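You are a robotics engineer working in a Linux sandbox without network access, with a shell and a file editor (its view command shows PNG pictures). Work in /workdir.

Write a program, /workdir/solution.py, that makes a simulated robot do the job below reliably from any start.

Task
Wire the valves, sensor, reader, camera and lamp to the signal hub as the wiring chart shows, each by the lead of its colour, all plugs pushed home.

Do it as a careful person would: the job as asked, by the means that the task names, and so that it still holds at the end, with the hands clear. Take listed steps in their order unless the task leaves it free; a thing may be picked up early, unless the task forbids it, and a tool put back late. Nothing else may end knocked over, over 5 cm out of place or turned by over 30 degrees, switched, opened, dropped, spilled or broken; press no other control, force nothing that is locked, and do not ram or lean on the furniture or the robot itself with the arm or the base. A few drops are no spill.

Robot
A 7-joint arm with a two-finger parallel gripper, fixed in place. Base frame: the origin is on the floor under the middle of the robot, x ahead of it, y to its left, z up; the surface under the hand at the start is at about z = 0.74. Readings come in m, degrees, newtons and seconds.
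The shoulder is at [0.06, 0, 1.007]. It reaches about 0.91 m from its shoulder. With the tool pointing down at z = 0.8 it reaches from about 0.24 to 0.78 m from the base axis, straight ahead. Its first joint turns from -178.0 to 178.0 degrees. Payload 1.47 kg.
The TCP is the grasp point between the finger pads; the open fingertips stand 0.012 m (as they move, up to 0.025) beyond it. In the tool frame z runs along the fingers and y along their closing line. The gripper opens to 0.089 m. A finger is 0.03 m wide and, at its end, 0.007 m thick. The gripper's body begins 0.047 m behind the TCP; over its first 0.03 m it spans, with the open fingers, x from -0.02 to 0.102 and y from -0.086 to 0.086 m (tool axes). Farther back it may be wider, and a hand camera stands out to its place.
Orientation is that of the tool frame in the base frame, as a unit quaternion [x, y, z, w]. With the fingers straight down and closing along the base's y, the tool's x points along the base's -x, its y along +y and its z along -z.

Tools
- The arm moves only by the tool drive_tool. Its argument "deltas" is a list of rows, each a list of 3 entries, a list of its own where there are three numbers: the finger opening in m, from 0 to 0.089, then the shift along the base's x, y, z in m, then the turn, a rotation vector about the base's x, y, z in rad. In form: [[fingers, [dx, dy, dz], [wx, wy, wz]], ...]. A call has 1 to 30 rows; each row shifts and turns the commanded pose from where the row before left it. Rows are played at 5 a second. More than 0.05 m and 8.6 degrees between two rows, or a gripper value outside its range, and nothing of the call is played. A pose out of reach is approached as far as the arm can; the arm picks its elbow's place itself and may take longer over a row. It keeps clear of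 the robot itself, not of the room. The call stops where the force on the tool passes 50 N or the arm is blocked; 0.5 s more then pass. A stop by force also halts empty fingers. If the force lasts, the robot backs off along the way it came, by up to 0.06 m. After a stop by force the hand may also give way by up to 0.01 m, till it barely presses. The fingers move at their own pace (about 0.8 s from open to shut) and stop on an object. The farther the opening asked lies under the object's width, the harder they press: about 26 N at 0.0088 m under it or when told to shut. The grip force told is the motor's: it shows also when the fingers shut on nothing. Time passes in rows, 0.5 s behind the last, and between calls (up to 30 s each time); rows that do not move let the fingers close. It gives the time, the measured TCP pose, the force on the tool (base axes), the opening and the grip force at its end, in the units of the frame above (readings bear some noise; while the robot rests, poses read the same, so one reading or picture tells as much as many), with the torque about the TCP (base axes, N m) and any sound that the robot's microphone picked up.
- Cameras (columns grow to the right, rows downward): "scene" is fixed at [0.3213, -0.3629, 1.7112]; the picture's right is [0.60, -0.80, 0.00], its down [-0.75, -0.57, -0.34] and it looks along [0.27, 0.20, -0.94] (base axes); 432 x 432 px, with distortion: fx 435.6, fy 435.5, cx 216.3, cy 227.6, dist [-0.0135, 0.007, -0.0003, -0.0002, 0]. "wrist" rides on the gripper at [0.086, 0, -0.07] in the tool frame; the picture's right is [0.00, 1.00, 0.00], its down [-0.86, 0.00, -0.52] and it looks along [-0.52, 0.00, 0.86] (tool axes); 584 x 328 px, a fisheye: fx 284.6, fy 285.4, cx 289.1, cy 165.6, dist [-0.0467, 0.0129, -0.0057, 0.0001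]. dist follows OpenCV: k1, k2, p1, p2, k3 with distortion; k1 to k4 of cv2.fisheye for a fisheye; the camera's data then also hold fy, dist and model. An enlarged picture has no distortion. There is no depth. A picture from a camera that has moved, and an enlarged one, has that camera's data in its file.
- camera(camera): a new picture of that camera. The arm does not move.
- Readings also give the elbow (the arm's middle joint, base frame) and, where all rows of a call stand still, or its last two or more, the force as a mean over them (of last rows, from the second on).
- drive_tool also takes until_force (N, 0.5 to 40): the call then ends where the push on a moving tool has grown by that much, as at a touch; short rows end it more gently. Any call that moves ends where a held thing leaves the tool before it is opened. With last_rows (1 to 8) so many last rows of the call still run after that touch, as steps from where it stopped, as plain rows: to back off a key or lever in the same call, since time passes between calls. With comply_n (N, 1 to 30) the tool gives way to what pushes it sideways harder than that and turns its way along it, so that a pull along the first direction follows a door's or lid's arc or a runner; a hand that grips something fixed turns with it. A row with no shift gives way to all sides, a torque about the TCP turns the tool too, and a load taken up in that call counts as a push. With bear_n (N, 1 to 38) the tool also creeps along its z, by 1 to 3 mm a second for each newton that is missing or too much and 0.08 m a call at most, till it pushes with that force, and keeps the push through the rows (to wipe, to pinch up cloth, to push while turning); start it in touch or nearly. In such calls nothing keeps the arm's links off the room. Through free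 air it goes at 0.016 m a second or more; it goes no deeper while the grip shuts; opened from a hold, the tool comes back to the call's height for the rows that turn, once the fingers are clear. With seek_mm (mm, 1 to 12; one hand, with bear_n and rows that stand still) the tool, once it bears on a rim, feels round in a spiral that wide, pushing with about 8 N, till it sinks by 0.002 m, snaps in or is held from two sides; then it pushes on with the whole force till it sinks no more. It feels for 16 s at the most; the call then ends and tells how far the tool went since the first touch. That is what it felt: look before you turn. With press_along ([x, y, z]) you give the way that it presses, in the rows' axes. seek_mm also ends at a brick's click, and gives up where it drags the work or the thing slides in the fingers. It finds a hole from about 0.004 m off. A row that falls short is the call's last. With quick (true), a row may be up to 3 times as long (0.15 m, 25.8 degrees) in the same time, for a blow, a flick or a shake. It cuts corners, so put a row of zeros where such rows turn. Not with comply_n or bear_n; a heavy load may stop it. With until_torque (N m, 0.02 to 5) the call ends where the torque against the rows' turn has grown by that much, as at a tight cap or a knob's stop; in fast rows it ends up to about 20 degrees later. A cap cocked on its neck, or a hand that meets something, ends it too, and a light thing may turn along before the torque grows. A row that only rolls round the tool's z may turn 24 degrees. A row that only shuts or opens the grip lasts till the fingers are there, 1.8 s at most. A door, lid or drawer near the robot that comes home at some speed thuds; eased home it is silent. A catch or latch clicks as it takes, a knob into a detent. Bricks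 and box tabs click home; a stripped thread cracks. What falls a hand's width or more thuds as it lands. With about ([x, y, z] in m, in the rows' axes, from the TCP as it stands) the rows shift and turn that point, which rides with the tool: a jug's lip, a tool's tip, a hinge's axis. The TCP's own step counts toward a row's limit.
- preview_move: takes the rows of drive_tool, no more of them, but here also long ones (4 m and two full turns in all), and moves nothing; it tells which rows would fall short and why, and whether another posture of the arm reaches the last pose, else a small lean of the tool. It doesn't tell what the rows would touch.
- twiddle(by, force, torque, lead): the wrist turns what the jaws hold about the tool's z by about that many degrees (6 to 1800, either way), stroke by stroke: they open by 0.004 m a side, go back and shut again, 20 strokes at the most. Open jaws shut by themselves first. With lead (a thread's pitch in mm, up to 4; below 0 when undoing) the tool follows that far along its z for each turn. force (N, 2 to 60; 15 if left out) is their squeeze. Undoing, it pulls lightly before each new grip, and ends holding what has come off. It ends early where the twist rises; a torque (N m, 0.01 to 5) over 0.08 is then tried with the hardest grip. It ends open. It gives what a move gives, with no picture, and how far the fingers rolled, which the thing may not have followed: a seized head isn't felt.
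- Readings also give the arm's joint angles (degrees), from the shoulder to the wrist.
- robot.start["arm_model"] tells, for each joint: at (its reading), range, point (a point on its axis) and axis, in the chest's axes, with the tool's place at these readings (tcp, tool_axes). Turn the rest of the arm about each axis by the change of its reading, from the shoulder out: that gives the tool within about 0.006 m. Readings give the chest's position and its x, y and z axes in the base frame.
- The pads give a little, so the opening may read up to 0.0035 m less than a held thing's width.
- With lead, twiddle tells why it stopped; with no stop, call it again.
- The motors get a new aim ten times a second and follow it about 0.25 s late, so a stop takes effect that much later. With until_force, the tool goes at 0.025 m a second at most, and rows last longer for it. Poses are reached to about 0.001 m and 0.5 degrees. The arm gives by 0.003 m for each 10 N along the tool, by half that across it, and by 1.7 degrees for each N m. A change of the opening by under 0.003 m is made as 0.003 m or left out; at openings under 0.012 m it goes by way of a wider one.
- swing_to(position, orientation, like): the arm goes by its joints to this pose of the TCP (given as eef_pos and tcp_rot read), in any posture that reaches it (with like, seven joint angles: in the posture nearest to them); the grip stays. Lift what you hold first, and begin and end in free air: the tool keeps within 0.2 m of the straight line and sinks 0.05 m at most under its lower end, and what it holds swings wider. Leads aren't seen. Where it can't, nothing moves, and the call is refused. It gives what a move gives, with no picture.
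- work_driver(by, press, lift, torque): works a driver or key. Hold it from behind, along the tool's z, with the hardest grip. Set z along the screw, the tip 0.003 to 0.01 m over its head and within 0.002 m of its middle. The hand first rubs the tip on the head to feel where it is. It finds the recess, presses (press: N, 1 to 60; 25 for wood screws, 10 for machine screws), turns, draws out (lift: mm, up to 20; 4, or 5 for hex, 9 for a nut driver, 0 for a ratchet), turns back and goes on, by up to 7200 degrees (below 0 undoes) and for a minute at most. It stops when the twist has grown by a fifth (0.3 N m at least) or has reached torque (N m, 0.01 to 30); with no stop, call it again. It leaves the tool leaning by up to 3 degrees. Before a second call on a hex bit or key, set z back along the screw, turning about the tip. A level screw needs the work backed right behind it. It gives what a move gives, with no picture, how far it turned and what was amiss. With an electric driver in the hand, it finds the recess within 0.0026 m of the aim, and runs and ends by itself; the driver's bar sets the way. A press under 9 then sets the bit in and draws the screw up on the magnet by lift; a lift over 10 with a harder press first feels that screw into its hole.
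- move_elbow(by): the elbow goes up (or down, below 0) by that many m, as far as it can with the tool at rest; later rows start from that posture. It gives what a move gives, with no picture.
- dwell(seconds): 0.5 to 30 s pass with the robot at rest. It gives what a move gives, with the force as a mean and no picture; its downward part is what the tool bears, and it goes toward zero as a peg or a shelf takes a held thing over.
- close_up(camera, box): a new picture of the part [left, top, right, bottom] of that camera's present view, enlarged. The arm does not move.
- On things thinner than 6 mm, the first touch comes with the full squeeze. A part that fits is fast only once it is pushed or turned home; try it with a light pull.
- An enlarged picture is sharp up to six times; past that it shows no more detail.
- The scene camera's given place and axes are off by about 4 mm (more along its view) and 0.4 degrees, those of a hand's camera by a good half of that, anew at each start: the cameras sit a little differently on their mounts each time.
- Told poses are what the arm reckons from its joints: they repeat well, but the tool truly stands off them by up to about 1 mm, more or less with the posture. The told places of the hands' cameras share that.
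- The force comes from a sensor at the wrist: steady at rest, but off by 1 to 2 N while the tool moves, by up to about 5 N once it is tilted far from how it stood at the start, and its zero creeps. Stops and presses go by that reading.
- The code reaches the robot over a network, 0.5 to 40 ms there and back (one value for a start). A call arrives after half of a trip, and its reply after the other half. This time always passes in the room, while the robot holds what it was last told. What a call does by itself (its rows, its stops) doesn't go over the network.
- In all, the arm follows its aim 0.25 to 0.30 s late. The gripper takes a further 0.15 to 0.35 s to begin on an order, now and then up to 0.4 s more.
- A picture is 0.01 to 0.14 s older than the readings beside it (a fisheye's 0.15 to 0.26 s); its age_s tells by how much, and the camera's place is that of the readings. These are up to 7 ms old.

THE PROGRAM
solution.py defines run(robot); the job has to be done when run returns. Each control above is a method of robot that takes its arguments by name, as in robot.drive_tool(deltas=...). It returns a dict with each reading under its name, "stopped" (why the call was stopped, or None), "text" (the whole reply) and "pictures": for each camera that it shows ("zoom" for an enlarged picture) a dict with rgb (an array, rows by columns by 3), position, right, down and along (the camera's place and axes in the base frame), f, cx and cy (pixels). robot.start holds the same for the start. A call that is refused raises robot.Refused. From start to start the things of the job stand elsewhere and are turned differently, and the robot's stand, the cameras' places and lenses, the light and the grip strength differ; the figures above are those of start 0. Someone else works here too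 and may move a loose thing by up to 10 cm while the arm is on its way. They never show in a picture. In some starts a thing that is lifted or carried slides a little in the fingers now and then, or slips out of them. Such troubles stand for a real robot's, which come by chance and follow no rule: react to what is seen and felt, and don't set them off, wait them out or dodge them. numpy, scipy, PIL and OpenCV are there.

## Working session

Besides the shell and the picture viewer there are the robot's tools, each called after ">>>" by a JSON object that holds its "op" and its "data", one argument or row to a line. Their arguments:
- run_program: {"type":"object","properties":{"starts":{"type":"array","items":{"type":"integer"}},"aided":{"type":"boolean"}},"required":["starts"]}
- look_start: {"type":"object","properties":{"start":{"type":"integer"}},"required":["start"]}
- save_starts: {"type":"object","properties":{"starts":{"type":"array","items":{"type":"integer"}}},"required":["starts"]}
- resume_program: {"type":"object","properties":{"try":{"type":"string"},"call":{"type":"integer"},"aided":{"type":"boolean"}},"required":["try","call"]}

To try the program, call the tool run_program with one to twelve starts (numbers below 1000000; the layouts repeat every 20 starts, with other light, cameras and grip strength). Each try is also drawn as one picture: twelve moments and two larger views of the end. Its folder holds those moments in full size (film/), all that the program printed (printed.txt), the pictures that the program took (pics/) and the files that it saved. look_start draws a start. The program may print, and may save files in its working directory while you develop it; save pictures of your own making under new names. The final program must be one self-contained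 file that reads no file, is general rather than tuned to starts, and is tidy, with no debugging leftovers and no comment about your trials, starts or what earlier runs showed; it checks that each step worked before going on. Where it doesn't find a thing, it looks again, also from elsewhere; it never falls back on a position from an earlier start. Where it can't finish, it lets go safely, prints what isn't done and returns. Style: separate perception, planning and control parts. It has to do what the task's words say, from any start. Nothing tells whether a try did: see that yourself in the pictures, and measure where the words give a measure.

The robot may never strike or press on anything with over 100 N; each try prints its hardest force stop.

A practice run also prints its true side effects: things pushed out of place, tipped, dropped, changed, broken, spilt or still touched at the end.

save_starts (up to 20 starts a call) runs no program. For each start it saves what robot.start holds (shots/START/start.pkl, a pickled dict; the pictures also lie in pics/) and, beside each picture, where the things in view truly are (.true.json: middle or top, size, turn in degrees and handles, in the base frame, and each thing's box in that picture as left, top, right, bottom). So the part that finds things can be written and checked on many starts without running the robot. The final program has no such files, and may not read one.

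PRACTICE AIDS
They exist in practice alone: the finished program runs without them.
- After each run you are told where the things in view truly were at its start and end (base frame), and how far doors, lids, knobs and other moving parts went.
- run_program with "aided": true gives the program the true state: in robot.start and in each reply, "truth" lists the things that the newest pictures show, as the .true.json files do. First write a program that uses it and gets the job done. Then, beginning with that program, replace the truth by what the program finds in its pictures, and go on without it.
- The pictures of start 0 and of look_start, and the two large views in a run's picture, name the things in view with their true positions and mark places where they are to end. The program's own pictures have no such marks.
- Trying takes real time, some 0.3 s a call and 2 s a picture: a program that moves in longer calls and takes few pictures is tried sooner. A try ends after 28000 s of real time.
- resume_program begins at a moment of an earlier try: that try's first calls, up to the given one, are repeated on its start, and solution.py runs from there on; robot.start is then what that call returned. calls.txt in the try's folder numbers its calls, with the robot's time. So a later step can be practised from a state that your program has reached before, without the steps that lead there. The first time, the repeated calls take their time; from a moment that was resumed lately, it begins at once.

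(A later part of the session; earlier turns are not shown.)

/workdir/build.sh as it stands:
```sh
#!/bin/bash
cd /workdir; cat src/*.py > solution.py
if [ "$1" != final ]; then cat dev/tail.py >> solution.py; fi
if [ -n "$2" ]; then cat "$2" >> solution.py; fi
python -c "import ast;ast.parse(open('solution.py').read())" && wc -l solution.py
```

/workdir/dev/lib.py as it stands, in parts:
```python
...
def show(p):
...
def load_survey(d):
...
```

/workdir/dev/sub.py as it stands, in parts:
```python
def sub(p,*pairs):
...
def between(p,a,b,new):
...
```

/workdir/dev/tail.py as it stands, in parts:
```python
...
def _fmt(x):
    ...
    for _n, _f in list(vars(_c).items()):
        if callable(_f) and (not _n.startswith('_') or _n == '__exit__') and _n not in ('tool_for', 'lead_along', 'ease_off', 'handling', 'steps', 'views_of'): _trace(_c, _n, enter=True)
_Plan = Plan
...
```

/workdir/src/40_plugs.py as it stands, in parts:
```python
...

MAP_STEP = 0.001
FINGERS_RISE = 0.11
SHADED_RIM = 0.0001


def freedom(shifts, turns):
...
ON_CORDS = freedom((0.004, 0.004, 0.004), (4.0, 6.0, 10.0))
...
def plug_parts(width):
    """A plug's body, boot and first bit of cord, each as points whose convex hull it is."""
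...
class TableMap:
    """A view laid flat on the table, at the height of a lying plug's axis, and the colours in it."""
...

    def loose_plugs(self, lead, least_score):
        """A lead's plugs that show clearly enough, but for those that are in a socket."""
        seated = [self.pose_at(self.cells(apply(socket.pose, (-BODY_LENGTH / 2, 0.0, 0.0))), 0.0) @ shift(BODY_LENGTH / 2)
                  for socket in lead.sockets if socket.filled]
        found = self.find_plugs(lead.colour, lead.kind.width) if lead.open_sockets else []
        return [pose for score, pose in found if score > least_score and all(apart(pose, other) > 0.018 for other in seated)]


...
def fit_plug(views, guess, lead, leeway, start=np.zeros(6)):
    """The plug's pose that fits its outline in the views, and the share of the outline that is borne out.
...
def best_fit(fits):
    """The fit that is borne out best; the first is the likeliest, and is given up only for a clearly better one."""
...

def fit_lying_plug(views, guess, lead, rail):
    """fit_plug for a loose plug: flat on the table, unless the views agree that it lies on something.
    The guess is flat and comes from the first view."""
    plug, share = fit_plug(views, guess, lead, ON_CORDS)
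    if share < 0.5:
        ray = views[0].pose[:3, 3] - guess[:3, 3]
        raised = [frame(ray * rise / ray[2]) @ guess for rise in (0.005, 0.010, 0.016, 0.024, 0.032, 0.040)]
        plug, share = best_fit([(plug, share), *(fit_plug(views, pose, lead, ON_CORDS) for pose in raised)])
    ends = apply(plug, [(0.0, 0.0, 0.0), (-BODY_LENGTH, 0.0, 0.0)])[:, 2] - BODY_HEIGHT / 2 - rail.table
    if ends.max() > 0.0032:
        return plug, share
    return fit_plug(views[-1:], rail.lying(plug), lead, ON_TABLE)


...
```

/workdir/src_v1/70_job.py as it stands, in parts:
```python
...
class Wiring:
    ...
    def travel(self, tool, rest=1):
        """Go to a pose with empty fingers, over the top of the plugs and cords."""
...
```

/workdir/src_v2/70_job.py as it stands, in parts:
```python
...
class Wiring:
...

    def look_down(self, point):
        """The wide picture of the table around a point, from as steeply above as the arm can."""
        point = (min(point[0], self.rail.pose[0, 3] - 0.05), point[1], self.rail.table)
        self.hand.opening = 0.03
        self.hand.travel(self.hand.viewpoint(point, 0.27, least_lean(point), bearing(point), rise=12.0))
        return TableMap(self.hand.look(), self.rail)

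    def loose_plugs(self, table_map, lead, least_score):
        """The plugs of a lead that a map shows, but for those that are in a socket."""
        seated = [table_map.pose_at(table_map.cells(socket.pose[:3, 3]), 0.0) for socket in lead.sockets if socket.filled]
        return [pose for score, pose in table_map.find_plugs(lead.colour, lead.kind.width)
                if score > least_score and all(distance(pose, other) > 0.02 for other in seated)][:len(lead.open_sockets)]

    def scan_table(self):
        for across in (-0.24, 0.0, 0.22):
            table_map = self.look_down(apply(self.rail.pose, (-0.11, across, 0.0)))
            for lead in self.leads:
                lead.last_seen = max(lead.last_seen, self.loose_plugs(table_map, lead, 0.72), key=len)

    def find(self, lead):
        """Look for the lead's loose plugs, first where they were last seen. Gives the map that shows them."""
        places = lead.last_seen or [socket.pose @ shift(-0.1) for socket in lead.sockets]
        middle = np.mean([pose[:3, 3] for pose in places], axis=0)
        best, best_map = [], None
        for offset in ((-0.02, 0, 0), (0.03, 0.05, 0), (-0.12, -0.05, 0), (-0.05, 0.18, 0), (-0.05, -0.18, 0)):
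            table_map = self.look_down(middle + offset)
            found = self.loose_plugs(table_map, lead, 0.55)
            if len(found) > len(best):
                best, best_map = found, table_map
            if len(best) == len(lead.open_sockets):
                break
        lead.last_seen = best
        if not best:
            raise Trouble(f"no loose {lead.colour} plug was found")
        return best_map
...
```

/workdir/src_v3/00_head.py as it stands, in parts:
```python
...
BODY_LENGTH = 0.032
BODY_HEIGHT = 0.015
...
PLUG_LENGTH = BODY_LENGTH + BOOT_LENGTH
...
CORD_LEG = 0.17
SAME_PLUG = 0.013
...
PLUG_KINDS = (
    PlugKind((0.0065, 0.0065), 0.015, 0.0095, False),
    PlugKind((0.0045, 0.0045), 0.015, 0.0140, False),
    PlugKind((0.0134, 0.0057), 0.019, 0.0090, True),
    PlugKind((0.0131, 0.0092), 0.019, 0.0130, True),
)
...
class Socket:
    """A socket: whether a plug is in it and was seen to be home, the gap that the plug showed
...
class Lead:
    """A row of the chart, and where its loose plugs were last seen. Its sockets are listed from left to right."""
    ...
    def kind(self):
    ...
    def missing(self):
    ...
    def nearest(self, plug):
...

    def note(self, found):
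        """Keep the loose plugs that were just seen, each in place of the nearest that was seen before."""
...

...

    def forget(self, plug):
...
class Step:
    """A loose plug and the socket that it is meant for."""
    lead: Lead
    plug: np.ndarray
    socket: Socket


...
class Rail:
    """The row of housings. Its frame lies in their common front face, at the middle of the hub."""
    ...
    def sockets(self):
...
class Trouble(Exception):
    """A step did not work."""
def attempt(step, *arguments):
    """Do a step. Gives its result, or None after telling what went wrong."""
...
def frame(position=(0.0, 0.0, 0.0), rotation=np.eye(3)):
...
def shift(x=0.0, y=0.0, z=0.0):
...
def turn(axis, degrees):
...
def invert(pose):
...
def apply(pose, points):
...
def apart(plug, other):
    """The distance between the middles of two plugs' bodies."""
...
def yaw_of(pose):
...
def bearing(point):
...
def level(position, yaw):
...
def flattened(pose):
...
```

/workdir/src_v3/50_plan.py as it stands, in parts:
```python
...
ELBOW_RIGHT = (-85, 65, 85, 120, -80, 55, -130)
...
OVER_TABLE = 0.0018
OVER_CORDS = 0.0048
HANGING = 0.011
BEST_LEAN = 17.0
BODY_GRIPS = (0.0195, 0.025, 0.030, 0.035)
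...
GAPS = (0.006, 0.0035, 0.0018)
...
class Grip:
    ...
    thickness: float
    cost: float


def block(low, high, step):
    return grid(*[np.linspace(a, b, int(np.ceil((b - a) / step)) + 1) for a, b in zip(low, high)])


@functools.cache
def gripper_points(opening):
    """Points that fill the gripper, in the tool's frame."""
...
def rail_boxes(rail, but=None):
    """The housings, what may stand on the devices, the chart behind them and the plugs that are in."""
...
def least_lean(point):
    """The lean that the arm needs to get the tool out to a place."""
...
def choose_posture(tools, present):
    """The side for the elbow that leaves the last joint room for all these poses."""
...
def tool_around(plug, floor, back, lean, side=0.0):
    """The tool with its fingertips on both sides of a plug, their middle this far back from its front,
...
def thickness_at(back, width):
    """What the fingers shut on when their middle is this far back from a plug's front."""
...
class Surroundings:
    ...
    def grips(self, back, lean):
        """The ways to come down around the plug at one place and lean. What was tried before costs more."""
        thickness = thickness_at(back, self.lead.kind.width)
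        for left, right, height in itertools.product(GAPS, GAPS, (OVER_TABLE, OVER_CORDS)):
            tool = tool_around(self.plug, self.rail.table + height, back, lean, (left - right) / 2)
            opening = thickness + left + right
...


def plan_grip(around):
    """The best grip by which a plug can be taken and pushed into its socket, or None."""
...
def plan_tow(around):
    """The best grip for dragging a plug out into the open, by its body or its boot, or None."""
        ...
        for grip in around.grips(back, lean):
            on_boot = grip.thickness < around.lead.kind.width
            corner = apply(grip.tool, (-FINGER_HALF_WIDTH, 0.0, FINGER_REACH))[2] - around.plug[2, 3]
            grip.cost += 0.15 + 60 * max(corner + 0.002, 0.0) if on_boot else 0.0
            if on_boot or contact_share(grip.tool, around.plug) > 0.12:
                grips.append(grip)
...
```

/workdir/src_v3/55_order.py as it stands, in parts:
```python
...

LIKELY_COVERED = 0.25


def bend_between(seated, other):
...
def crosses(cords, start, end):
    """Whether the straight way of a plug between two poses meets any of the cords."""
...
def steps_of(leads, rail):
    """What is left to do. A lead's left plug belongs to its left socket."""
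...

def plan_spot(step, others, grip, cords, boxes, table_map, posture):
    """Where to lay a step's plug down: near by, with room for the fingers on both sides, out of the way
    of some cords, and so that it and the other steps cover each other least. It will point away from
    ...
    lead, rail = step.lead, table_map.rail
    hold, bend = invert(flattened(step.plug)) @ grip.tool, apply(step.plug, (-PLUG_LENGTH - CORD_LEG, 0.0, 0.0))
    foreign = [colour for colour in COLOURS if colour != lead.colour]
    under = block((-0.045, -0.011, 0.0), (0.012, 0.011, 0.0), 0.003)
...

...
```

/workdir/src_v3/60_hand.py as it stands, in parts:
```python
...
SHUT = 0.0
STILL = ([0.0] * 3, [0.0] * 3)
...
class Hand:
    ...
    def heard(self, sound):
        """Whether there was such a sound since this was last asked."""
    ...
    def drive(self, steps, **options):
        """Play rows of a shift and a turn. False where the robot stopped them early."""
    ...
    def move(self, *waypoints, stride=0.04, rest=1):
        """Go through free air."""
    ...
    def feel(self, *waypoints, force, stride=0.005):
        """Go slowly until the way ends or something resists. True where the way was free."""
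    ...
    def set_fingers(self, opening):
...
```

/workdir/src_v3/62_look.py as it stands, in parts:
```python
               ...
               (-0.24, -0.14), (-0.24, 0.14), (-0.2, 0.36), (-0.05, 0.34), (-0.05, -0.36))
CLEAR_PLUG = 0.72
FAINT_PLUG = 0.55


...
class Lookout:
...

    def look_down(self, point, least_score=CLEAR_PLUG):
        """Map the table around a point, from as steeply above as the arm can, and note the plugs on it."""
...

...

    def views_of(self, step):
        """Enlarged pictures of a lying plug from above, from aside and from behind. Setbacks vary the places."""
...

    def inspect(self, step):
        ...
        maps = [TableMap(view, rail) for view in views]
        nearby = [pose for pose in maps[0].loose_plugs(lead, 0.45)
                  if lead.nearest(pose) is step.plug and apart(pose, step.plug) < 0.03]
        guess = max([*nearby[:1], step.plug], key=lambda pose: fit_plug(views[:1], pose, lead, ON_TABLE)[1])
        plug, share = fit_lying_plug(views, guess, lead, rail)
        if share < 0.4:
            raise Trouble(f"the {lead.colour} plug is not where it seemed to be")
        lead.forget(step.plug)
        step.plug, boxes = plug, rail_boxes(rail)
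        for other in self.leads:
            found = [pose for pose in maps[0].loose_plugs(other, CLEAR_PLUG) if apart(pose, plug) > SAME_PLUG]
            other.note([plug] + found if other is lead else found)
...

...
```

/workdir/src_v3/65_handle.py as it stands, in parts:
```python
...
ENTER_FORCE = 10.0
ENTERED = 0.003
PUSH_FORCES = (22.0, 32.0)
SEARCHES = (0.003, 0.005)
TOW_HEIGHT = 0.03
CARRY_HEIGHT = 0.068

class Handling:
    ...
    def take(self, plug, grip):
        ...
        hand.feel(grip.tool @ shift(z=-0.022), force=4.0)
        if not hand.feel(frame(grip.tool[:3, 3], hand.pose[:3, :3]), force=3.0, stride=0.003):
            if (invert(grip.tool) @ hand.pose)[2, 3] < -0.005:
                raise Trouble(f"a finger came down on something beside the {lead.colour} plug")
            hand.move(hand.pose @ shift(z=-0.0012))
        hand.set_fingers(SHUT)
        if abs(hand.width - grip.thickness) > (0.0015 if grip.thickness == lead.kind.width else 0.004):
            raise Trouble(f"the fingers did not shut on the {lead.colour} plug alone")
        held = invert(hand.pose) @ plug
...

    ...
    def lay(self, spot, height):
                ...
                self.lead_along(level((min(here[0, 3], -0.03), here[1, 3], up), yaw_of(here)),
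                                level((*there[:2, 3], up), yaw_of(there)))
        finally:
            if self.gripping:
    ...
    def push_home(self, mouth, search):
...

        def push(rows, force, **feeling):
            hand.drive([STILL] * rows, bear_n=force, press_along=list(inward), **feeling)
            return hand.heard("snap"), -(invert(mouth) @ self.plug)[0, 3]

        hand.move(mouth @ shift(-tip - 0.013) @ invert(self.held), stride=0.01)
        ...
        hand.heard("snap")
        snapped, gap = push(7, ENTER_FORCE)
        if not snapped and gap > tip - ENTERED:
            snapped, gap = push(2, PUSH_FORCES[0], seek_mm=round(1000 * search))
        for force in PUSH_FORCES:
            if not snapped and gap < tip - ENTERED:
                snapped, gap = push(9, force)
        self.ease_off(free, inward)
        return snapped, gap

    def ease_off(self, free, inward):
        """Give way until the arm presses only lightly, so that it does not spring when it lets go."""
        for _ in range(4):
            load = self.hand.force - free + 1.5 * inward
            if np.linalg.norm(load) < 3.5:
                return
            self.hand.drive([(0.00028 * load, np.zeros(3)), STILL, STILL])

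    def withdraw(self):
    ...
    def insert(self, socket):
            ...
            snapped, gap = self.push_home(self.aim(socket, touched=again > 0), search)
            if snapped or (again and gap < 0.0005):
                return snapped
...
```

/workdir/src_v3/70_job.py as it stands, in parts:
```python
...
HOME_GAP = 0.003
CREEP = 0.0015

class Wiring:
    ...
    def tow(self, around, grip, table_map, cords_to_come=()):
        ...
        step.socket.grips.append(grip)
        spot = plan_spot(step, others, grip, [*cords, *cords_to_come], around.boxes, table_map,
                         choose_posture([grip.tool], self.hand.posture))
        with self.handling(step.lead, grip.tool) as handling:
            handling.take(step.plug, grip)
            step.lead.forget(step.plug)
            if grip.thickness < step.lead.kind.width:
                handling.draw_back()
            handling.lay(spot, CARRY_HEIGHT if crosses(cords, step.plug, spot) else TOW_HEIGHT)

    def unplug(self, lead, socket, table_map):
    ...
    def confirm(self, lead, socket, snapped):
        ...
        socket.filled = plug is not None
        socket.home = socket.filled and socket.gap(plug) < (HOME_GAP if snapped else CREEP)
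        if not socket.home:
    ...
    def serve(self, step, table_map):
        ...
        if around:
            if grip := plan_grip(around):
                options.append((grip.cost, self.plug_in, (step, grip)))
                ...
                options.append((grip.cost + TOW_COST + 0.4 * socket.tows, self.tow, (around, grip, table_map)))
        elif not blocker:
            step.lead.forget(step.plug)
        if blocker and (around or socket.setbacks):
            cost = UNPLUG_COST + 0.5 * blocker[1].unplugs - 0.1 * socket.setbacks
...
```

```bash
cd /workdir/dev; python - <<'EOF'
from sub import *
# ---- pushing
sub('65_handle.py','''ENTERED = 0.003
''','''ENTERED = 0.003
CATCH = 0.0055
''','''        def push(rows, force, **feeling):
            hand.drive([STILL] * rows, bear_n=force, press_along=list(inward), **feeling)
            return hand.heard("snap"), -(invert(mouth) @ self.plug)[0, 3]
''','''        def outcome():
            return hand.heard("snap"), -(invert(mouth) @ self.plug)[0, 3]

        def push(rows, force, **feeling):
            hand.drive([STILL] * rows, bear_n=force, press_along=list(inward), **feeling)
            return outcome()
''','''        snapped, gap = push(7, ENTER_FORCE)
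''','''        snapped, gap = push(7, ENTER_FORCE)
        if not snapped and gap > CATCH:
            self.give_way(free - ENTER_FORCE * inward, 2.0)
            snapped, gap = outcome()
''','''        self.ease_off(free, inward)
''','''        self.give_way(free - 1.5 * inward, 3.5)
''','''    def ease_off(self, free, inward):
        """Give way until the arm presses only lightly, so that it does not spring when it lets go."""
        for _ in range(4):
            load = self.hand.force - free + 1.5 * inward
            if np.linalg.norm(load) < 3.5:
                return
            self.hand.drive([(0.00028 * load, np.zeros(3)), STILL, STILL])
''','''    def give_way(self, wanted, tolerance):
        """Yield to the force on the tool until it is the wanted one. That frees a tip which the arm's
        springiness has pressed aside, and keeps the arm from springing when it lets go."""
        for _ in range(4):
            load = self.hand.force - wanted
            if np.linalg.norm(load) < tolerance:
                return
            self.hand.drive([(YIELD * load, np.zeros(3)), STILL, STILL])
''','''SEARCHES = (0.003, 0.005)
''','''SEARCHES = (0.003, 0.005)
YIELD = 0.00032
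''','''(again and gap < 0.0005)''','''(again and -0.005 < gap < 0.0005)''',
'''        if not hand.feel(frame(grip.tool[:3, 3], hand.pose[:3, :3]), force=3.0, stride=0.003):
            if (invert(grip.tool) @ hand.pose)[2, 3] < -0.005:
                raise Trouble(f"a finger came down on something beside the {lead.colour} plug")
            hand.move(hand.pose @ shift(z=-0.0012))
        hand.set_fingers(SHUT)
        if abs(hand.width - grip.thickness) > (0.0015 if grip.thickness == lead.kind.width else 0.004):
''','''        for force in (3.0, 6.0):
            if hand.feel(frame(grip.tool[:3, 3], hand.pose[:3, :3]), force=force, stride=0.003):
                break
            if (invert(grip.tool) @ hand.pose)[2, 3] > -0.005:
                hand.move(hand.pose @ shift(z=-0.0004 * force))
                break
        else:
            raise Trouble(f"a finger came down on something beside the {lead.colour} plug")
        hand.set_fingers(SHUT)
        if abs(hand.width - grip.thickness) > (0.004 if grip.on_boot else 0.0015):
''','''                                level((*there[:2, 3], up), yaw_of(there)))
''','''                                level((*there[:2, 3], up), yaw_of(there)), frame((*there[:2, 3], up), there[:3, :3]))
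''')
# ---- a plug on its side
sub('00_head.py','''    """A loose plug and the socket that it is meant for."""
    lead: Lead
    plug: np.ndarray
    socket: Socket
''','''    """A loose plug and the socket that it is meant for. A keyed plug may lie on its narrow side."""
    lead: Lead
    plug: np.ndarray
    socket: Socket
    on_side: bool = False

    @property
    def width(self):
        return BODY_HEIGHT if self.on_side else self.lead.kind.width
''')
sub('40_plugs.py','''    """fit_plug for a loose plug: flat on the table, unless the views agree that it lies on something.
    The guess is flat and comes from the first view."""
    plug, share = fit_plug(views, guess, lead, ON_CORDS)
    if share < 0.5:
        ray = views[0].pose[:3, 3] - guess[:3, 3]
        raised = [frame(ray * rise / ray[2]) @ guess for rise in (0.005, 0.010, 0.016, 0.024, 0.032, 0.040)]
        plug, share = best_fit([(plug, share), *(fit_plug(views, pose, lead, ON_CORDS) for pose in raised)])
    ends = apply(plug, [(0.0, 0.0, 0.0), (-BODY_LENGTH, 0.0, 0.0)])[:, 2] - BODY_HEIGHT / 2 - rail.table
    if ends.max() > 0.0032:
''','''    """fit_plug for a loose plug: flat on the table, unless the views agree that it lies on something or
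    on its side. The guess is flat and comes from the first view."""
    fits = [fit_plug(views, guess, lead, ON_CORDS)]
    ray = views[0].pose[:3, 3] - guess[:3, 3]
    others = [frame(ray * rise / ray[2]) @ guess for rise in RISES] if fits[0][1] < 0.5 else []
    if lead.kind.keyed:
        others += [pose @ turn("x", 90) for pose in (flattened(fits[0][0]), *others[:2])]
    plug, share = best_fit(fits + [fit_plug(views, pose, lead, ON_CORDS) for pose in others])
    ends = apply(plug, [(0.0, 0.0, 0.0), (-BODY_LENGTH, 0.0, 0.0)])[:, 2] - BODY_HEIGHT / 2 - rail.table
    if ends.max() > 0.0032 or lies_on_side(plug):
''','''def fit_lying_plug(''','''def lies_on_side(plug):
    return abs(plug[2, 2]) < 0.5


def fit_lying_plug(''','''SHADED_RIM = 0.0001
''','''SHADED_RIM = 0.0001
RISES = (0.005, 0.010, 0.016, 0.024, 0.032, 0.040)
''','''    def loose_plugs(self, lead, least_score):
        """A lead's plugs that show clearly enough, but for those that are in a socket."""
''','''    def sightings(self, lead):
        """What looks like a lead's plugs, as (score, pose), but for those that are in a socket."""
''','''        return [pose for score, pose in found if score > least_score and all(apart(pose, other) > 0.018 for other in seated)]
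''','''        return [(score, pose) for score, pose in found if all(apart(pose, other) > 0.018 for other in seated)]

    def loose_plugs(self, lead):
        return [pose for score, pose in self.sightings(lead) if score > CLEAR_PLUG]
''','''MAP_STEP = 0.001
''','''MAP_STEP = 0.001
CLEAR_PLUG = 0.72
''')
sub('50_plan.py','''    cost: float

''','''    cost: float

    @property
    def on_boot(self):
        return self.thickness < BODY_HEIGHT

''','''        thickness = thickness_at(back, self.lead.kind.width)
        for left, right, height in itertools.product(GAPS, GAPS, (OVER_TABLE, OVER_CORDS)):
''','''        thickness = thickness_at(back, self.step.width)
        heights = (HALF_WAY_UP,) if self.step.on_side and thickness == BODY_HEIGHT else (OVER_TABLE, OVER_CORDS)
        for left, right, height in itertools.product(GAPS, GAPS, heights):
''','''OVER_CORDS = 0.0048
''','''OVER_CORDS = 0.0048
HALF_WAY_UP = 0.009
''','''            on_boot = grip.thickness < around.lead.kind.width
''','','''0.0) if on_boot else 0.0
            if on_boot or''','''0.0) if grip.on_boot else 0.0
            if grip.on_boot or''')
sub('55_order.py','''def plan_spot(step, others, grip, cords, boxes, table_map, posture):
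''','''def roll_for(step, grip, posture):
    """The roll with which a plug is laid down: one that lay on its side is tipped towards the elbow, to fall flat."""
    return turn("x", TIPPING * (step.on_side and not grip.on_boot) * (1 if posture is ELBOW_RIGHT else -1))


def plan_spot(step, others, grip, cords, boxes, table_map, posture):
''','''    hold, bend = invert(flattened(step.plug)) @ grip.tool, apply(step.plug, (-PLUG_LENGTH - CORD_LEG, 0.0, 0.0))
''','''    hold = roll_for(step, grip, posture) @ invert(flattened(step.plug)) @ grip.tool
    bend = apply(step.plug, (-PLUG_LENGTH - CORD_LEG, 0.0, 0.0))
''','''LIKELY_COVERED = 0.25
''','''LIKELY_COVERED = 0.25
TIPPING = 46.0
''')
sub('70_job.py','''        spot = plan_spot(step, others, grip, [*cords, *cords_to_come], around.boxes, table_map,
                         choose_posture([grip.tool], self.hand.posture))
''','''        posture = choose_posture([grip.tool], self.hand.posture)
        spot = plan_spot(step, others, grip, [*cords, *cords_to_come], around.boxes, table_map, posture)
''','''            if grip.thickness < step.lead.kind.width:
                handling.draw_back()
            handling.lay(spot, CARRY_HEIGHT if crosses(cords, step.plug, spot) else TOW_HEIGHT)
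''','''            if grip.on_boot:
                handling.draw_back()
            height = CARRY_HEIGHT if crosses(cords, step.plug, spot) else TOW_HEIGHT
            handling.lay(spot @ roll_for(step, grip, posture), height)
''','''            if grip := plan_grip(around):''','''            if not step.on_side and (grip := plan_grip(around)):''',
'''        elif not blocker:
            step.lead.forget(step.plug)
''','''        elif step.lead.nearest(step.plug) is not step.plug:
            raise Trouble(f"the {step.lead.colour} plug has to be looked at anew")
        elif not blocker:
            step.lead.forget(step.plug)
''','CREEP = 0.0015','CREEP = 0.0022','(HOME_GAP if snapped else CREEP)','HOME_GAP * (1.0 if snapped else 0.5)')
sub('62_look.py','''CLEAR_PLUG = 0.72
FAINT_PLUG = 0.55
''','''FAINT_PLUG = 0.5
''')
between('62_look.py','    def look_down(','    def views_of(','''    def look_down(self, point):
        """Map the table around a point, from as steeply above as the arm can, and note the plugs on it."""
        point = (min(point[0], self.rail.pose[0, 3] - 0.05), point[1], self.rail.table)
        self.hand.opening = 0.03
        self.hand.travel(self.hand.viewpoint(point, 0.27, least_lean(point), bearing(point), rise=12.0))
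        table_map = TableMap(self.hand.look(), self.rail)
        for lead in self.leads:
            lead.note(table_map.loose_plugs(lead))
        return table_map

    def look_into_doubts(self, lead, table_map):
        """Enlarge what may be a lead's missing plug. Notes it if it is, and gives what still shows only faintly."""
        doubts = []
        for _, pose in [entry for entry in table_map.sightings(lead) if lead.is_new(entry[1])][:2]:
            if lead.missing:
                closer = TableMap(self.hand.look_closely(pose[:3, 3], 0.065), self.rail)
                lead.note(closer.loose_plugs(lead))
                doubts += [(score, lead, pose) for score, pose in closer.sightings(lead) if score > FAINT_PLUG]
        return doubts

    def scan_table(self):
        """Look over the table from one place after another until no loose plug is missing.
        At last the best of the faint sightings have to do."""
        doubts = []
        for place in SCAN_PLACES:
            if any(lead.missing for lead in self.leads):
                table_map = self.look_down(apply(self.rail.pose, (*place, 0.0)))
                for lead in self.leads:
                    doubts += self.look_into_doubts(lead, table_map) if lead.missing else []
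        for _, lead, pose in sorted(doubts, key=lambda doubt: -doubt[0]):
            if lead.missing and lead.is_new(pose):
                lead.note([pose])

''')
sub('62_look.py','''        nearby = [pose for pose in maps[0].loose_plugs(lead, 0.45)
''','''        nearby = [pose for _, pose in maps[0].sightings(lead)
''','''        if share < 0.4:
''','''        if share < 0.4:
            lead.note([pose for pose in maps[0].loose_plugs(lead) if apart(pose, step.plug) > SAME_PLUG])
''','''        step.plug, boxes = plug, rail_boxes(rail)
''','''        step.on_side, boxes = lies_on_side(plug), rail_boxes(rail)
        step.plug = plug = flattened(plug) if step.on_side else plug
''','loose_plugs(other, CLEAR_PLUG)','loose_plugs(other)')
sub('00_head.py','''    def note(self, found):''','''    def is_new(self, plug):
        return all(apart(old, plug) > 2 * SAME_PLUG for old in self.last_seen)

    def note(self, found):''')
EOF
sed -i "s/'ease_off'/'give_way'/" tail.py
cat > t26.py <<'EOF'
from lib import *
d='/workdir/runs/013_start18'; rail,leads,V,s=load_survey(d)
for ns,g in (((581,579,583),(667.4,-360.4,-41.9)),((693,691,695),(598.6,-391.5,-89.9))):
    p,sh=fit_lying_plug([V(n) for n in ns],level((g[0]/1e3,g[1]/1e3,.7468),g[2]),leads['purple'],rail); print(show(p),sh)
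for r in (40,44,46,50):
    plug=level((0,0,.0095),0); tool=tool_around(plug,.009,.016,0); t=turn('x',r)@invert(plug)@tool
    pts=apply(t,gripper_points(.015)); b=apply(turn('x',r+90),plug_parts(.019)[0]); i=pts[:,2].argmin()
    print(r,pts[:,2].min(),gripper_points(.015)[i],b[:,2].min())
EOF
python t26.py; python t24.py 013 purple | sed -e 's/ S[^ ]*//g'
```

```text
(666.2,-359.4,749.8 y-38.1 p-3.1 r90.8) 0.47488272190093994
(599.3,-390.2,749.2 y-87.5 p1.0 r89.2) 0.9028767347335815
40 -0.009703442562014306 [-0.01   -0.0145  0.0245] -0.010723642069361704
44 -0.01043221627182479 [-0.005  -0.0145  0.0245] -0.010631075758411665
46 -0.01077775629013994 [-0.015  -0.0145  0.0245] -0.010581712898652357
50 -0.015082357879660453 [ 0.    -0.065 -0.03 ] -0.010477128402496826
_start0 L41:.90>.89 L68:.94>.94
_start1 L132:.94>.93 L300:.96>.94
start13 L152:.94>.93 L179:.92>.94
start14 L61:.88>.88 L104:.91>.92 L365:.86>.87
start18 L78:.94>.93 L398:.92>.92 L581:.30>.47(1.5) L591:.35>.72(4.0) L601:.28>.56(3.4) L611:.36>.79(5.4) L633:.29>.53(4.0) L693:.43>.90(2.3)
start19 L138:.89>.90 L181:.90>.89 L265:.97>.98 L310:.89>.91
_start2 L302:.80>.82 L380:.86>.87 L437:.86>.86
_start3 L99:.92>.92 L153:.83>.81
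_start5 L314:.97>.97 L368:.92>.92
_start6 L147:.87>.88 L190:.91>.90 L246:.99>.99
_start8 L62:.86>.86 L105:.88>.89 L394:.83>.84 L439:.83>.83
_start9 L51:.97>.95 L79:.94>.92
```

```bash
cd /workdir/dev; sed -i 's/TIPPING = 46.0/TIPPING = 45.0/' ../src/55_order.py; cat > mkresume.py <<'EOF'
import sys,re
run,call=sys.argv[1],int(sys.argv[2])
st=[l for l in open(f'/workdir/runs/{run}/printed.txt') if l.startswith('  STATE') and int(l.split()[1])<=call][-1]
open('/workdir/dev/resume.py','w').write(f'''
_STATE = dict({st[st.index('['):].strip()})
def survey(hand, offset):
    s = _pickle.load(open('/workdir/runs/{run}/survey.pkl', 'rb')); _pickle.dump(s, open('survey.pkl', 'wb'))
    rail = Rail(s['face'], [Socket(p, PLUG_KINDS[k], f'hub {{i+1}}') for i, (p, k) in enumerate(s['hub'])], [Socket(p, PLUG_KINDS[k]) for p, k in s['dev']])
    leads = [Lead(c, [rail.sockets[i] for i in ii]) for c, ii in s['leads']]
    hand.mount, hand.mount_error, hand.balance = s['hand_mount'], s['mount'], s['balance']
    for l in leads:
        for k, (f, g) in zip(l.sockets, _STATE[l.colour]): k.filled = k.home = bool(f); k.home_gap = g
    return rail, leads
_run2 = run
def run(robot):
    class R:
        Refused = robot.Refused
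        start = dict(robot.dwell(seconds=0.5), pictures=robot.camera(camera='wrist')['pictures'])
        def __getattr__(s, n): return getattr(robot, n)
    _run2(R())
''')
EOF
python mkresume.py 013_start18 583; cd ..; ./build.sh dev dev/resume.py; sed -n '580,586p' runs/013_start18/calls.txt | cut -c1-120
```

```text
1996 solution.py
580 993.0 s drive_tool
581 993.0 s close_up
582 994.6 s drive_tool
583 994.7 s close_up
584 998.0 s drive_tool
585 998.0 s camera
586 1001.6 s drive_tool
```

```bash
cd /workdir/dev; python - <<'EOF'
s=open('mkresume.py').read()
s=s.replace("_pickle.load(open('/workdir/runs/{run}/survey.pkl', 'rb'))","_pickle.loads({open(f'/workdir/runs/{run}/survey.pkl','rb').read()!r})".replace("f'/workdir/runs/{run}/survey.pkl','rb'",'"/workdir/runs/"+run+"/survey.pkl","rb"'))
open('mkresume.py','w').write(s)
EOF
python mkresume.py 013_start18 583; cd ..; ./build.sh dev dev/resume.py
```

```text
1996 solution.py
```

>>> {"op": "resume_program", "data": {
  "try": "013_start18",
  "call": 583,
  "aided": true
}}

```text
start 18: the program ran to its end; ended at 1128 s after 49 calls; force stops 0; side effects: none; picture: runs/014_start18/film.png
truly, at the start (base frame, m): red lead middle [0.495, 0.013, 0.743]; red plug middle [0.608, 0.048, 0.747], turned -86.0 degrees; red plug middle [0.612, -0.004, 0.747], turned -86.0 degrees; blue lead middle [0.533, 0.122, 0.743]; blue plug middle [0.649, 0.143, 0.747], turned -92.0 degrees; blue plug middle [0.647, 0.091, 0.747], turned -92.0 degrees; yellow lead middle [0.512, -0.06, 0.743]; yellow plug middle [0.631, -0.041, 0.747], turned -93.0 degrees; yellow plug middle [0.628, -0.092, 0.747], turned -93.0 degrees; black lead middle [0.497, -0.166, 0.743]; black plug middle [0.615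, -0.165, 0.747], turned -102.0 degrees; black plug middle [0.604, -0.215, 0.747], turned -102.0 degrees; green lead middle [0.493, -0.458, 0.743]; green plug middle [0.588, -0.387, 0.747], turned -66.0 degrees; green plug middle [0.609, -0.435, 0.747], turned -66.0 degrees; purple lead middle [0.514, -0.311, 0.743]
truly, at the end (base frame, m): red lead middle [0.55, 0.007, 0.745]; red plug middle [0.573, 0.17, 0.747], turned -9.0 degrees; red plug middle [0.678, -0.08, 0.747], turned -107.0 degrees; blue lead middle [0.585, 0.031, 0.761]; blue plug middle [0.693, 0.108, 0.78], turned -89.0 degrees; blue plug middle [0.693, -0.045, 0.78], turned -90.0 degrees; yellow lead middle [0.584, -0.046, 0.761]; yellow plug middle [0.695, 0.033, 0.78], turned -90.0 degrees; yellow plug middle [0.695, -0.125, 0.78], turned -90.0 degrees; black lead middle [0.571, -0.18, 0.752]; black plug middle [0.693, -0.165, 0.78], turned -90.0 degrees; black plug middle [0.676, -0.225, 0.747], turned -96.0 degrees; green lead middle [0.57, -0.469, 0.753]; green plug middle [0.634, -0.372, 0.747], turned -49.0 degrees; green plug middle [0.693, -0.45, 0.781], turned -91.0 degrees; purple lead middle [0.581, -0.295, 0.751]
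                                                                                                                                                                                                                                                                                                                                                                                                                                                                                                                                                                                                                                                                                                                                                                                                                                                                                                                                                                                                                                                                                                                                                                                                                                                                                                                                                                                                                                                                                                                                                                                                                                                                                                                                                                                                                                                                                                                                                                                                                                                                                                                                                                                                                                                                                                                                                                                                                                                                                                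                                                                                   
END 2476 s real
```

```bash
cd /workdir/dev; python over.py 014_start18 | cut -c1-400; tail -c 4200 ../runs/014_start18/printed.txt | cut -c1-200 | grep -v '^ *$' | tail -14
```

```text
===== 014_start18
 SCAN ~ AUDIT
#8 2172s blaD ~ [691,-221,746 y-3] hang-purple1.0 hang-black0.1 g0.72 t0.22 IN !black plug does not sit well in fingers.
#31 2359s purH6 [689,-399 y-29] hang-green1.0 hang-purple0.2 hang-black0.8 g1.39 t1.74 IN STOP[the force on the t] !purple plug was lost or held back on its way.
Traceback (most recent call last):
SystemError: time limit
END 2476 s real
    ~~~~~~~~~~~~~~~^^^^^^^^^^^^^^^^^^^^^^^^^^^^^
  File "solution.py", line 1937, in g
    try: r = f(*a, **k)
             ~^^^^^^^^^
  File "solution.py", line 1860, in work_round
    attempt(self.advance, patience)
    ~~~~~~~^^^^^^^^^^^^^^^^^^^^^^^^
  File "solution.py", line 179, in attempt
    return step(*arguments)
  File "solution.py", line 1957, in _adv
    if _time.time() - _T0 > _LIMIT: raise SystemError('time limit')
                                    ^^^^^^^^^^^^^^^^^^^^^^^^^^^^^^^
SystemError: time limit
END 2476 s real
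```

```bash
cd /workdir/dev; cat > side.py <<'EOF'

def _scenario(self):
    self.lookout.scan_table()
    colour = 'purple' if int(abs(self.rail.pose[1, 3]) * 1e3) % 2 else 'black'
    lead = next(l for l in self.leads if l.colour == colour); _COL[0] = colour
    def fresh():
        for _ in range(2):
            st = [s for s in steps_of(self.leads, self.rail) if s.lead is lead and s.socket.name.startswith('hub')]
            if not st or lead.missing: self.lookout.scan_table(); continue
            tm = self.lookout.look_down(st[0].plug[:3, 3])
        st = [s for s in steps_of(self.leads, self.rail) if s.lead is lead and s.socket.name.startswith('hub')][0]
        st.socket.grips.clear()
        try: return st, self.lookout.inspect(st), tm
        except Trouble:
            if st.lead.nearest(st.plug) is st.plug: st.lead.forget(st.plug)
            raise
    turned = 0
    for k in range(9):
        try:
            st, around, tm = fresh()
            print('RESULT', k, colour, 'on_side', st.on_side, _fmt(st.plug))
            if turned and not st.on_side: break
            grip = plan_tow(around)
            if st.on_side:
                self.tow(around, grip, tm); turned += 1
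            else:
                posture = choose_posture([grip.tool], self.hand.posture)
                with self.handling(lead, grip.tool) as h:
                    h.take(st.plug, grip); here = h.place; sg = 1 if posture is ELBOW_RIGHT else -1
                    p = level((min(here[0, 3], -.07), here[1, 3], 0.02), yaw_of(here)); h.refuge = None
                    h.lead_along(p, p @ turn('x', 72 * sg))
                    self.hand.feel(frame((0, 0, -.05)) @ self.hand.pose, force=3.0)
                    self.hand.set_fingers(0.04)
        except Trouble as t: print('RESULT trouble', t)
    st.socket.grips.clear()
    attempt(self.serve, st, tm)
    print('RESULT in', st.socket.home)
Wiring.run = _scenario
EOF
cd ..; ./build.sh dev dev/side.py
```

```text
2017 solution.py
```

>>> {"op": "run_program", "data": {
  "starts": [4,7,10,11],
  "aided": true
}}

```text
start 4: the program ran to its end; ended at 430 s after 205 calls; force stops 0; side effects: none; picture: runs/015_start4/film.png
truly, at the start (base frame, m): red lead middle [0.527, -0.026, 0.744]; red plug middle [0.634, 0.025, 0.747], turned -74.0 degrees; red plug middle [0.643, -0.018, 0.747], turned -76.0 degrees; blue lead middle [0.475, 0.089, 0.743]; blue plug middle [0.584, 0.136, 0.747], turned -79.0 degrees; blue plug middle [0.594, 0.085, 0.747], turned -79.0 degrees; yellow lead middle [0.521, -0.087, 0.744]; yellow plug middle [0.637, -0.069, 0.747], turned -93.0 degrees; yellow plug middle [0.64, -0.117, 0.747], turned -92.0 degrees; black lead middle [0.513, -0.22, 0.743]; black plug middle [0.615, -0.159, 0.747], turned -72.0 degrees; black plug middle [0.631, -0.208, 0.747], turned -72.0 degrees; green lead middle [0.513, -0.414, 0.743]; green plug middle [0.624, -0.372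, 0.747], turned -82.0 degrees; green plug middle [0.631, -0.424, 0.747], turned -82.0 degrees; purple lead middle [0.505, -0.322, 0.743]
truly, at the end (base frame, m): red lead middle [0.526, -0.023, 0.744]; red plug middle [0.634, 0.025, 0.747], turned -74.0 degrees; red plug middle [0.643, -0.018, 0.747], turned -77.0 degrees; blue lead middle [0.475, 0.089, 0.743]; blue plug middle [0.584, 0.136, 0.747], turned -79.0 degrees; blue plug middle [0.594, 0.085, 0.747], turned -79.0 degrees; yellow lead middle [0.514, -0.059, 0.744]; yellow plug middle [0.635, -0.057, 0.747], turned -93.0 degrees; yellow plug middle [0.627, -0.073, 0.747], turned -90.0 degrees; black lead middle [0.522, -0.246, 0.743]; black plug middle [0.626, -0.197, 0.747], turned -71.0 degrees; black plug middle [0.634, -0.217, 0.747], turned -67.0 degrees; green lead middle [0.513, -0.414, 0.743]; green plug middle [0.624, -0.372, 0.747], turned -82.0 degrees; green plug middle [0.631, -0.424, 0.747], turned -82.0 degrees; purple lead middle [0.505, -0.322, 0.743]
                                                                                                                                                                                                                                                                                                                                                                                                                                                                                                                                                                                                                                                                                                                                                                                                                                                                                                                                                                                                                                                                                                                                                                                                                                                                                                                                                                                                 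                                                                                                                                                                                                                                                                                                                                                                                                                                                                                                                                                                                                                                                                                                                                                                                                                                                                                                                                                                                                                                                                                                                                                                                  
END 1016 s real

start 7: the program ran to its end; ended at 454 s after 208 calls; force stops 0; side effects: none; picture: runs/015_start7/film.png
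truly, at the start (base frame, m): red lead middle [0.48, 0.033, 0.744]; red plug middle [0.598, 0.018, 0.747], turned -107.0 degrees; red plug middle [0.579, -0.029, 0.747], turned -110.0 degrees; blue lead middle [0.5, 0.084, 0.744]; blue plug middle [0.596, 0.14, 0.747], turned -77.0 degrees; blue plug middle [0.626, 0.093, 0.747], turned -78.0 degrees; yellow lead middle [0.543, -0.129, 0.743]; yellow plug middle [0.656, -0.087, 0.747], turned -82.0 degrees; yellow plug middle [0.664, -0.139, 0.747], turned -82.0 degrees; black lead middle [0.525, -0.208, 0.743]; black plug middle [0.639, -0.177, 0.747], turned -87.0 degrees; black plug middle [0.641, -0.229, 0.747], turned -87.0 degrees; green lead middle [0.543, -0.367, 0.744]; green plug middle [0.657, -0.394, 0.747], turned -112.0 degrees; green plug middle [0.638, -0.44, 0.747], turned -117.0 degrees; purple lead middle [0.538, -0.305, 0.744]
truly, at the end (base frame, m): red lead middle [0.48, 0.033, 0.744]; red plug middle [0.598, 0.018, 0.747], turned -107.0 degrees; red plug middle [0.579, -0.029, 0.747], turned -110.0 degrees; blue lead middle [0.5, 0.084, 0.744]; blue plug middle [0.596, 0.14, 0.747], turned -77.0 degrees; blue plug middle [0.626, 0.093, 0.747], turned -78.0 degrees; yellow lead middle [0.543, -0.124, 0.743]; yellow plug middle [0.656, -0.087, 0.747], turned -82.0 degrees; yellow plug middle [0.664, -0.134, 0.747], turned -89.0 degrees; black lead middle [0.525, -0.18, 0.743]; black plug middle [0.635, -0.152, 0.747], turned -88.0 degrees; black plug middle [0.642, -0.174, 0.747], turned -80.0 degrees; green lead middle [0.541, -0.371, 0.744]; green plug middle [0.657, -0.394, 0.747], turned -112.0 degrees; green plug middle [0.638, -0.44, 0.747], turned -117.0 degrees; purple lead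 middle [0.529, -0.307, 0.744]
                                                                                                                                                                                                                                                                                                                                                                                                                                                                                                                                                                                                                                                                                                                                                                                                                                                                                                                                                                                                                                                                                                                                                                                                                                                                                                                                                                                                                                                                                                                                                                                                                                                                                                                                                                                                                                                                                                                                                                                                                                                                                                                                                                                                                                                                                                                                                                                                                                                                 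                                                                                                                  
END 1087 s real

start 10: the program ran to its end; ended at 469 s after 219 calls; force stops 0; side effects: none; picture: runs/015_start10/film.png
truly, at the start (base frame, m): red lead middle [0.52, 0.08, 0.743]; red plug middle [0.637, 0.095, 0.747], turned -95.0 degrees; red plug middle [0.632, 0.043, 0.747], turned -95.0 degrees; blue lead middle [0.497, 0.239, 0.743]; blue plug middle [0.614, 0.217, 0.747], turned -114.0 degrees; blue plug middle [0.593, 0.169, 0.747], turned -114.0 degrees; yellow lead middle [0.513, -0.027, 0.743]; yellow plug middle [0.631, 0.001, 0.747], turned -89.0 degrees; yellow plug middle [0.631, -0.051, 0.747], turned -89.0 degrees; black lead middle [0.485, -0.11, 0.743]; black plug middle [0.603, -0.103, 0.747], turned -100.0 degrees; black plug middle [0.595, -0.155, 0.747], turned -100.0 degrees; green lead middle [0.494, -0.347, 0.743]; green plug middle [0.613, -0.349, 0.747], turned -104.0 degrees; green plug middle [0.6, -0.4, 0.747], turned -104.0 degrees; purple lead middle [0.537, -0.212, 0.743]
truly, at the end (base frame, m): red lead middle [0.52, 0.082, 0.743]; red plug middle [0.637, 0.095, 0.747], turned -95.0 degrees; red plug middle [0.632, 0.061, 0.747], turned -85.0 degrees; blue lead middle [0.497, 0.239, 0.743]; blue plug middle [0.614, 0.217, 0.747], turned -114.0 degrees; blue plug middle [0.593, 0.169, 0.747], turned -114.0 degrees; yellow lead middle [0.515, -0.015, 0.743]; yellow plug middle [0.631, 0.043, 0.747], turned -74.0 degrees; yellow plug middle [0.632, -0.051, 0.747], turned -90.0 degrees; black lead middle [0.497, -0.092, 0.744]; black plug middle [0.615, -0.133, 0.747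], turned -120.0 degrees; black plug middle [0.58, -0.165, 0.747], turned -112.0 degrees; green lead middle [0.494, -0.347, 0.743]; green plug middle [0.613, -0.349, 0.747], turned -104.0 degrees; green plug middle [0.6, -0.4, 0.747], turned -104.0 degrees; purple lead middle [0.537, -0.212, 0.743]
                                                                                                                                                                                                                                                                                                                                                                                                                                                                                                                                                                                                                                                                                                                                                                                                                                                                                                                                                                                                                                                                                                                                                                                                                                                                                                                                                                                                                                                                                                                                                                                                                                                                                                                                                                                                                                                                                                                                                                                                                                                                                                                                                                                    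                                                                                                                                                                                                                                                                                                                                                                                               
END 1055 s real

start 11: the program ran to its end; ended at 449 s after 201 calls; force stops 0; side effects: none; picture: runs/015_start11/film.png
truly, at the start (base frame, m): red lead middle [0.544, 0.142, 0.745]; red plug middle [0.656, 0.174, 0.747], turned -85.0 degrees; red plug middle [0.661, 0.123, 0.747], turned -86.0 degrees; blue lead middle [0.493, 0.208, 0.744]; blue plug middle [0.575, 0.298, 0.747], turned -54.0 degrees; blue plug middle [0.596, 0.257, 0.747], turned -52.0 degrees; yellow lead middle [0.5, 0.052, 0.743]; yellow plug middle [0.616, 0.085, 0.747], turned -87.0 degrees; yellow plug middle [0.619, 0.033, 0.747], turned -87.0 degrees; black lead middle [0.485, -0.047, 0.743]; black plug middle [0.598, -0.011, 0.747], turned -85.0 degrees; black plug middle [0.602, -0.063, 0.747], turned -85.0 degrees; green lead middle [0.498, -0.264, 0.743]; green plug middle [0.613, -0.235, 0.747], turned -89.0 degrees; green plug middle [0.614, -0.287, 0.747], turned -89.0 degrees; purple lead middle [0.538, -0.177, 0.743]
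truly, at the end (base frame, m): red lead middle [0.544, 0.146, 0.745]; red plug middle [0.656, 0.174, 0.747], turned -85.0 degrees; red plug middle [0.662, 0.132, 0.747], turned -91.0 degrees; blue lead middle [0.493, 0.208, 0.744]; blue plug middle [0.575, 0.298, 0.747], turned -54.0 degrees; blue plug middle [0.596, 0.257, 0.747], turned -52.0 degrees; yellow lead middle [0.498, 0.065, 0.743]; yellow plug middle [0.612, 0.121, 0.747], turned -83.0 degrees; yellow plug middle [0.619, 0.032, 0.747], turned -83.0 degrees; black lead middle [0.489, -0.013, 0.758]; black plug middle [0.609, 0.01, 0.749], turned -140.0 degrees; black plug middle [0.589, -0.07, 0.749], turned -86.0 degrees; green lead middle [0.498, -0.264, 0.743]; green plug middle [0.613, -0.235, 0.747], turned -89.0 degrees; green plug middle [0.614, -0.287, 0.747], turned -89.0 degrees; purple lead middle [0.538, -0.177, 0.743]
                                                                                                                                                                                                                                                                                                                                                                                                                                                                                                                                                                                                                                                                                                                                                                                                                                                                                                                                                                                                                                                                                                                                                                                                                                                                                                                                                                                                                                                                                                                                                  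                                                                                                                                                                                                                                                                                                                                                                                                                                                                                                                                                                                                                                                                                                                                                                                                                                                                                                                                                                                                                                 
END 1069 s real
```

```bash
cd /workdir/dev; for s in 4 7 10 11; do echo == $s; grep -E "RESULT|Setback|push_home =" ../runs/015_start$s/printed.txt | cut -c1-110; done; grep -n -A12 -m1 "^> take" ../runs/015_start4/printed.txt | cut -c1-230
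```

```text
== 4
RESULT 0 black on_side False (630.6,-155.4,746.5 y18.2 p0.0 r0.0)
RESULT 1 black on_side False (637.9,-176.5,746.5 y8.2 p0.0 r0.0)
RESULT 2 black on_side False (642.4,-176.8,746.5 y13.6 p0.0 r0.0)
RESULT 3 black on_side False (644.2,-184.0,746.5 y12.5 p0.0 r0.0)
RESULT 4 black on_side False (635.4,-188.3,746.5 y11.6 p0.0 r0.0)
RESULT 5 black on_side False (629.9,-189.7,746.5 y10.9 p0.0 r0.0)
RESULT 6 black on_side False (634.4,-191.2,746.5 y10.6 p0.0 r0.0)
RESULT 7 black on_side False (639.3,-191.0,746.5 y14.1 p0.0 r0.0)
RESULT 8 black on_side False (640.1,-192.6,746.5 y15.3 p0.0 r0.0)
Setback: a finger came down on something beside the black plug.
RESULT in False
== 7
RESULT 0 purple on_side False (674.4,-291.2,747.2 y-2.2 p0.0 r0.0)
RESULT 1 purple on_side False (647.4,-308.1,747.2 y-10.5 p0.0 r0.0)
RESULT 2 purple on_side False (640.2,-305.2,747.2 y-8.7 p0.0 r0.0)
RESULT 3 purple on_side False (648.4,-309.5,747.2 y-6.2 p0.0 r0.0)
RESULT 4 purple on_side False (636.9,-311.5,747.2 y-12.1 p0.0 r0.0)
RESULT 5 purple on_side False (646.1,-311.8,747.2 y-6.4 p0.0 r0.0)
RESULT 6 purple on_side False (647.6,-314.3,747.2 y-8.3 p0.0 r0.0)
RESULT 7 purple on_side False (647.6,-320.1,747.2 y-8.3 p0.0 r0.0)
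RESULT 8 purple on_side False (647.2,-311.4,747.2 y-5.1 p0.0 r0.0)
RESULT in False
== 10
RESULT 0 black on_side False (620.8,-106.5,746.5 y-9.7 p0.0 r0.0)
RESULT 1 black on_side False (613.9,-132.7,746.5 y-22.6 p0.0 r0.0)
RESULT trouble a pose is out of reach
RESULT 2 black on_side False (625.5,-118.3,746.5 y-13.3 p0.0 r0.0)
RESULT 3 black on_side False (622.2,-139.3,746.5 y-23.5 p0.0 r0.0)
RESULT trouble a pose is out of reach
RESULT 4 black on_side False (619.8,-139.1,746.5 y-26.1 p0.0 r0.0)
RESULT trouble a pose is out of reach
RESULT 5 black on_side False (626.6,-137.0,746.5 y-21.9 p0.0 r0.0)
RESULT trouble a pose is out of reach
RESULT 6 black on_side False (622.4,-141.4,746.5 y-27.1 p0.0 r0.0)
RESULT trouble a pose is out of reach
RESULT 7 black on_side False (629.0,-136.1,746.5 y-22.1 p0.0 r0.0)
RESULT trouble a pose is out of reach
RESULT 8 black on_side False (623.5,-151.0,746.5 y-31.1 p0.0 r0.0)
RESULT trouble a pose is out of reach
RESULT in False
== 11
RESULT 0 black on_side False (612.6,-8.3,747.6 y5.0 p0.0 r0.0)
RESULT 1 black on_side False (615.9,-22.9,747.6 y-1.8 p0.0 r0.0)
RESULT 2 black on_side False (617.2,-33.5,747.6 y-7.5 p0.0 r0.0)
RESULT trouble a pose is out of reach
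RESULT 3 black on_side False (614.7,-39.3,747.6 y-7.9 p0.0 r0.0)
RESULT 4 black on_side False (616.0,-41.8,747.6 y-3.4 p0.0 r0.0)
RESULT 5 black on_side False (617.9,-42.8,747.6 y-3.3 p0.0 r0.0)
RESULT 6 black on_side False (619.1,-43.6,747.6 y-6.4 p0.0 r0.0)
RESULT 7 black on_side False (621.5,-43.2,747.6 y-4.8 p0.0 r0.0)
RESULT 8 black on_side False (626.8,-44.8,747.6 y-7.5 p0.0 r0.0)
RESULT trouble a pose is out of reach
Setback: the black plug is not where it seemed to be.
Setback: the black plug has to be looked at anew.
RESULT in False
74:> take [(630.6,-155.4,746.5 y18.2 p0.0 r0.0), Grip((613.6,-161.0,771.2 y18.2 p-14.0 r0.0) o31.0 t19.0 c0.10)] [204s]
75-    #40 drive_tool 2 {} 4.1s t=98.1 (601.1,-165.2,825.3 y18.3 p-13.8 r0.3) F[ 0.3 -0.4 -0.1] o29.6 j[ 44  71 -86 110  87  79  96] 
76-    #41 drive_tool 7 {'until_force': 4.0} 2.2s t=100.0 (608.3,-161.8,791.5 y18.3 p-14.0 r-0.0) F[-0.1  0.2  0. ] o29.6 j[ 44  74 -83 109  91  76  95] 
77-    #42 drive_tool 7 {'until_force': 3.0} 1.7s t=102.0 (614.3,-161.3,771.6 y18.3 p-14.0 r-0.0) F[ 0.1 -0.1  0.2] o29.6 j[ 43  76 -81 108  93  75  95] 
78-    #43 drive_tool 3 {} 2.3s t=103.5 (614.3,-161.3,771.5 y18.3 p-13.8 r-0.1) F[ 0.09 -0.11  0.21] o18.6 j[ 43  76 -81 108  93  75  95] 
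79-    #44 drive_tool 28 {'until_force': 6.0} 22.3s t=111.2 (606.5,-139.2,806.3 y31.8 p-4.2 r-72.5) F[-0.5 -0.2  0.4] o18.6 j[ 78 105 -68 124  80  10 132] 
80-    #45 drive_tool 11 {'until_force': 3.0} 5.9s t=113.1 (606.8,-139.0,785.3 y31.8 p-4.1 r-72.3) F[ 0.  -0.2  1.6] o18.6 j[ 77 105 -65 123  76   8 136] stopped in row 7: the force on the tool changed by as much as was asked; the
81-    #46 drive_tool 3 {} 3.4s t=114.8 (607.2,-141.7,791.3 y31.7 p-4.3 r-72.2) F[ 0.93 -3.35  7.31] o38.4 j[ 76 104 -65 123  77   7 134] 
82-> __exit__ [None, None, None] [246s]
83-    #47 drive_tool 5 {} 3.1s t=116.3 (572.9,-86.8,805.8 y31.8 p-4.2 r-72.5) F[-0.6  0.   0.6] o39.9 j[ 91 105 -66 131  70  16 144] 
84-> look_down [[ 0.631 -0.155  0.746]] [249s]
85-    #48 drive_tool 14 {} 3.6s t=119.7 (628.3,-154.1,924.2 y-13.8 p-0.1 r-0.1) F[-0.16 -0.03  0.11] o30.0 j[ 37  57 -82  87  56  85 147] 
86-    #49 camera 0 {} 1.9s TRUE (622,-177,747 y8 t90) (631,-208,747 y18 t90)
```

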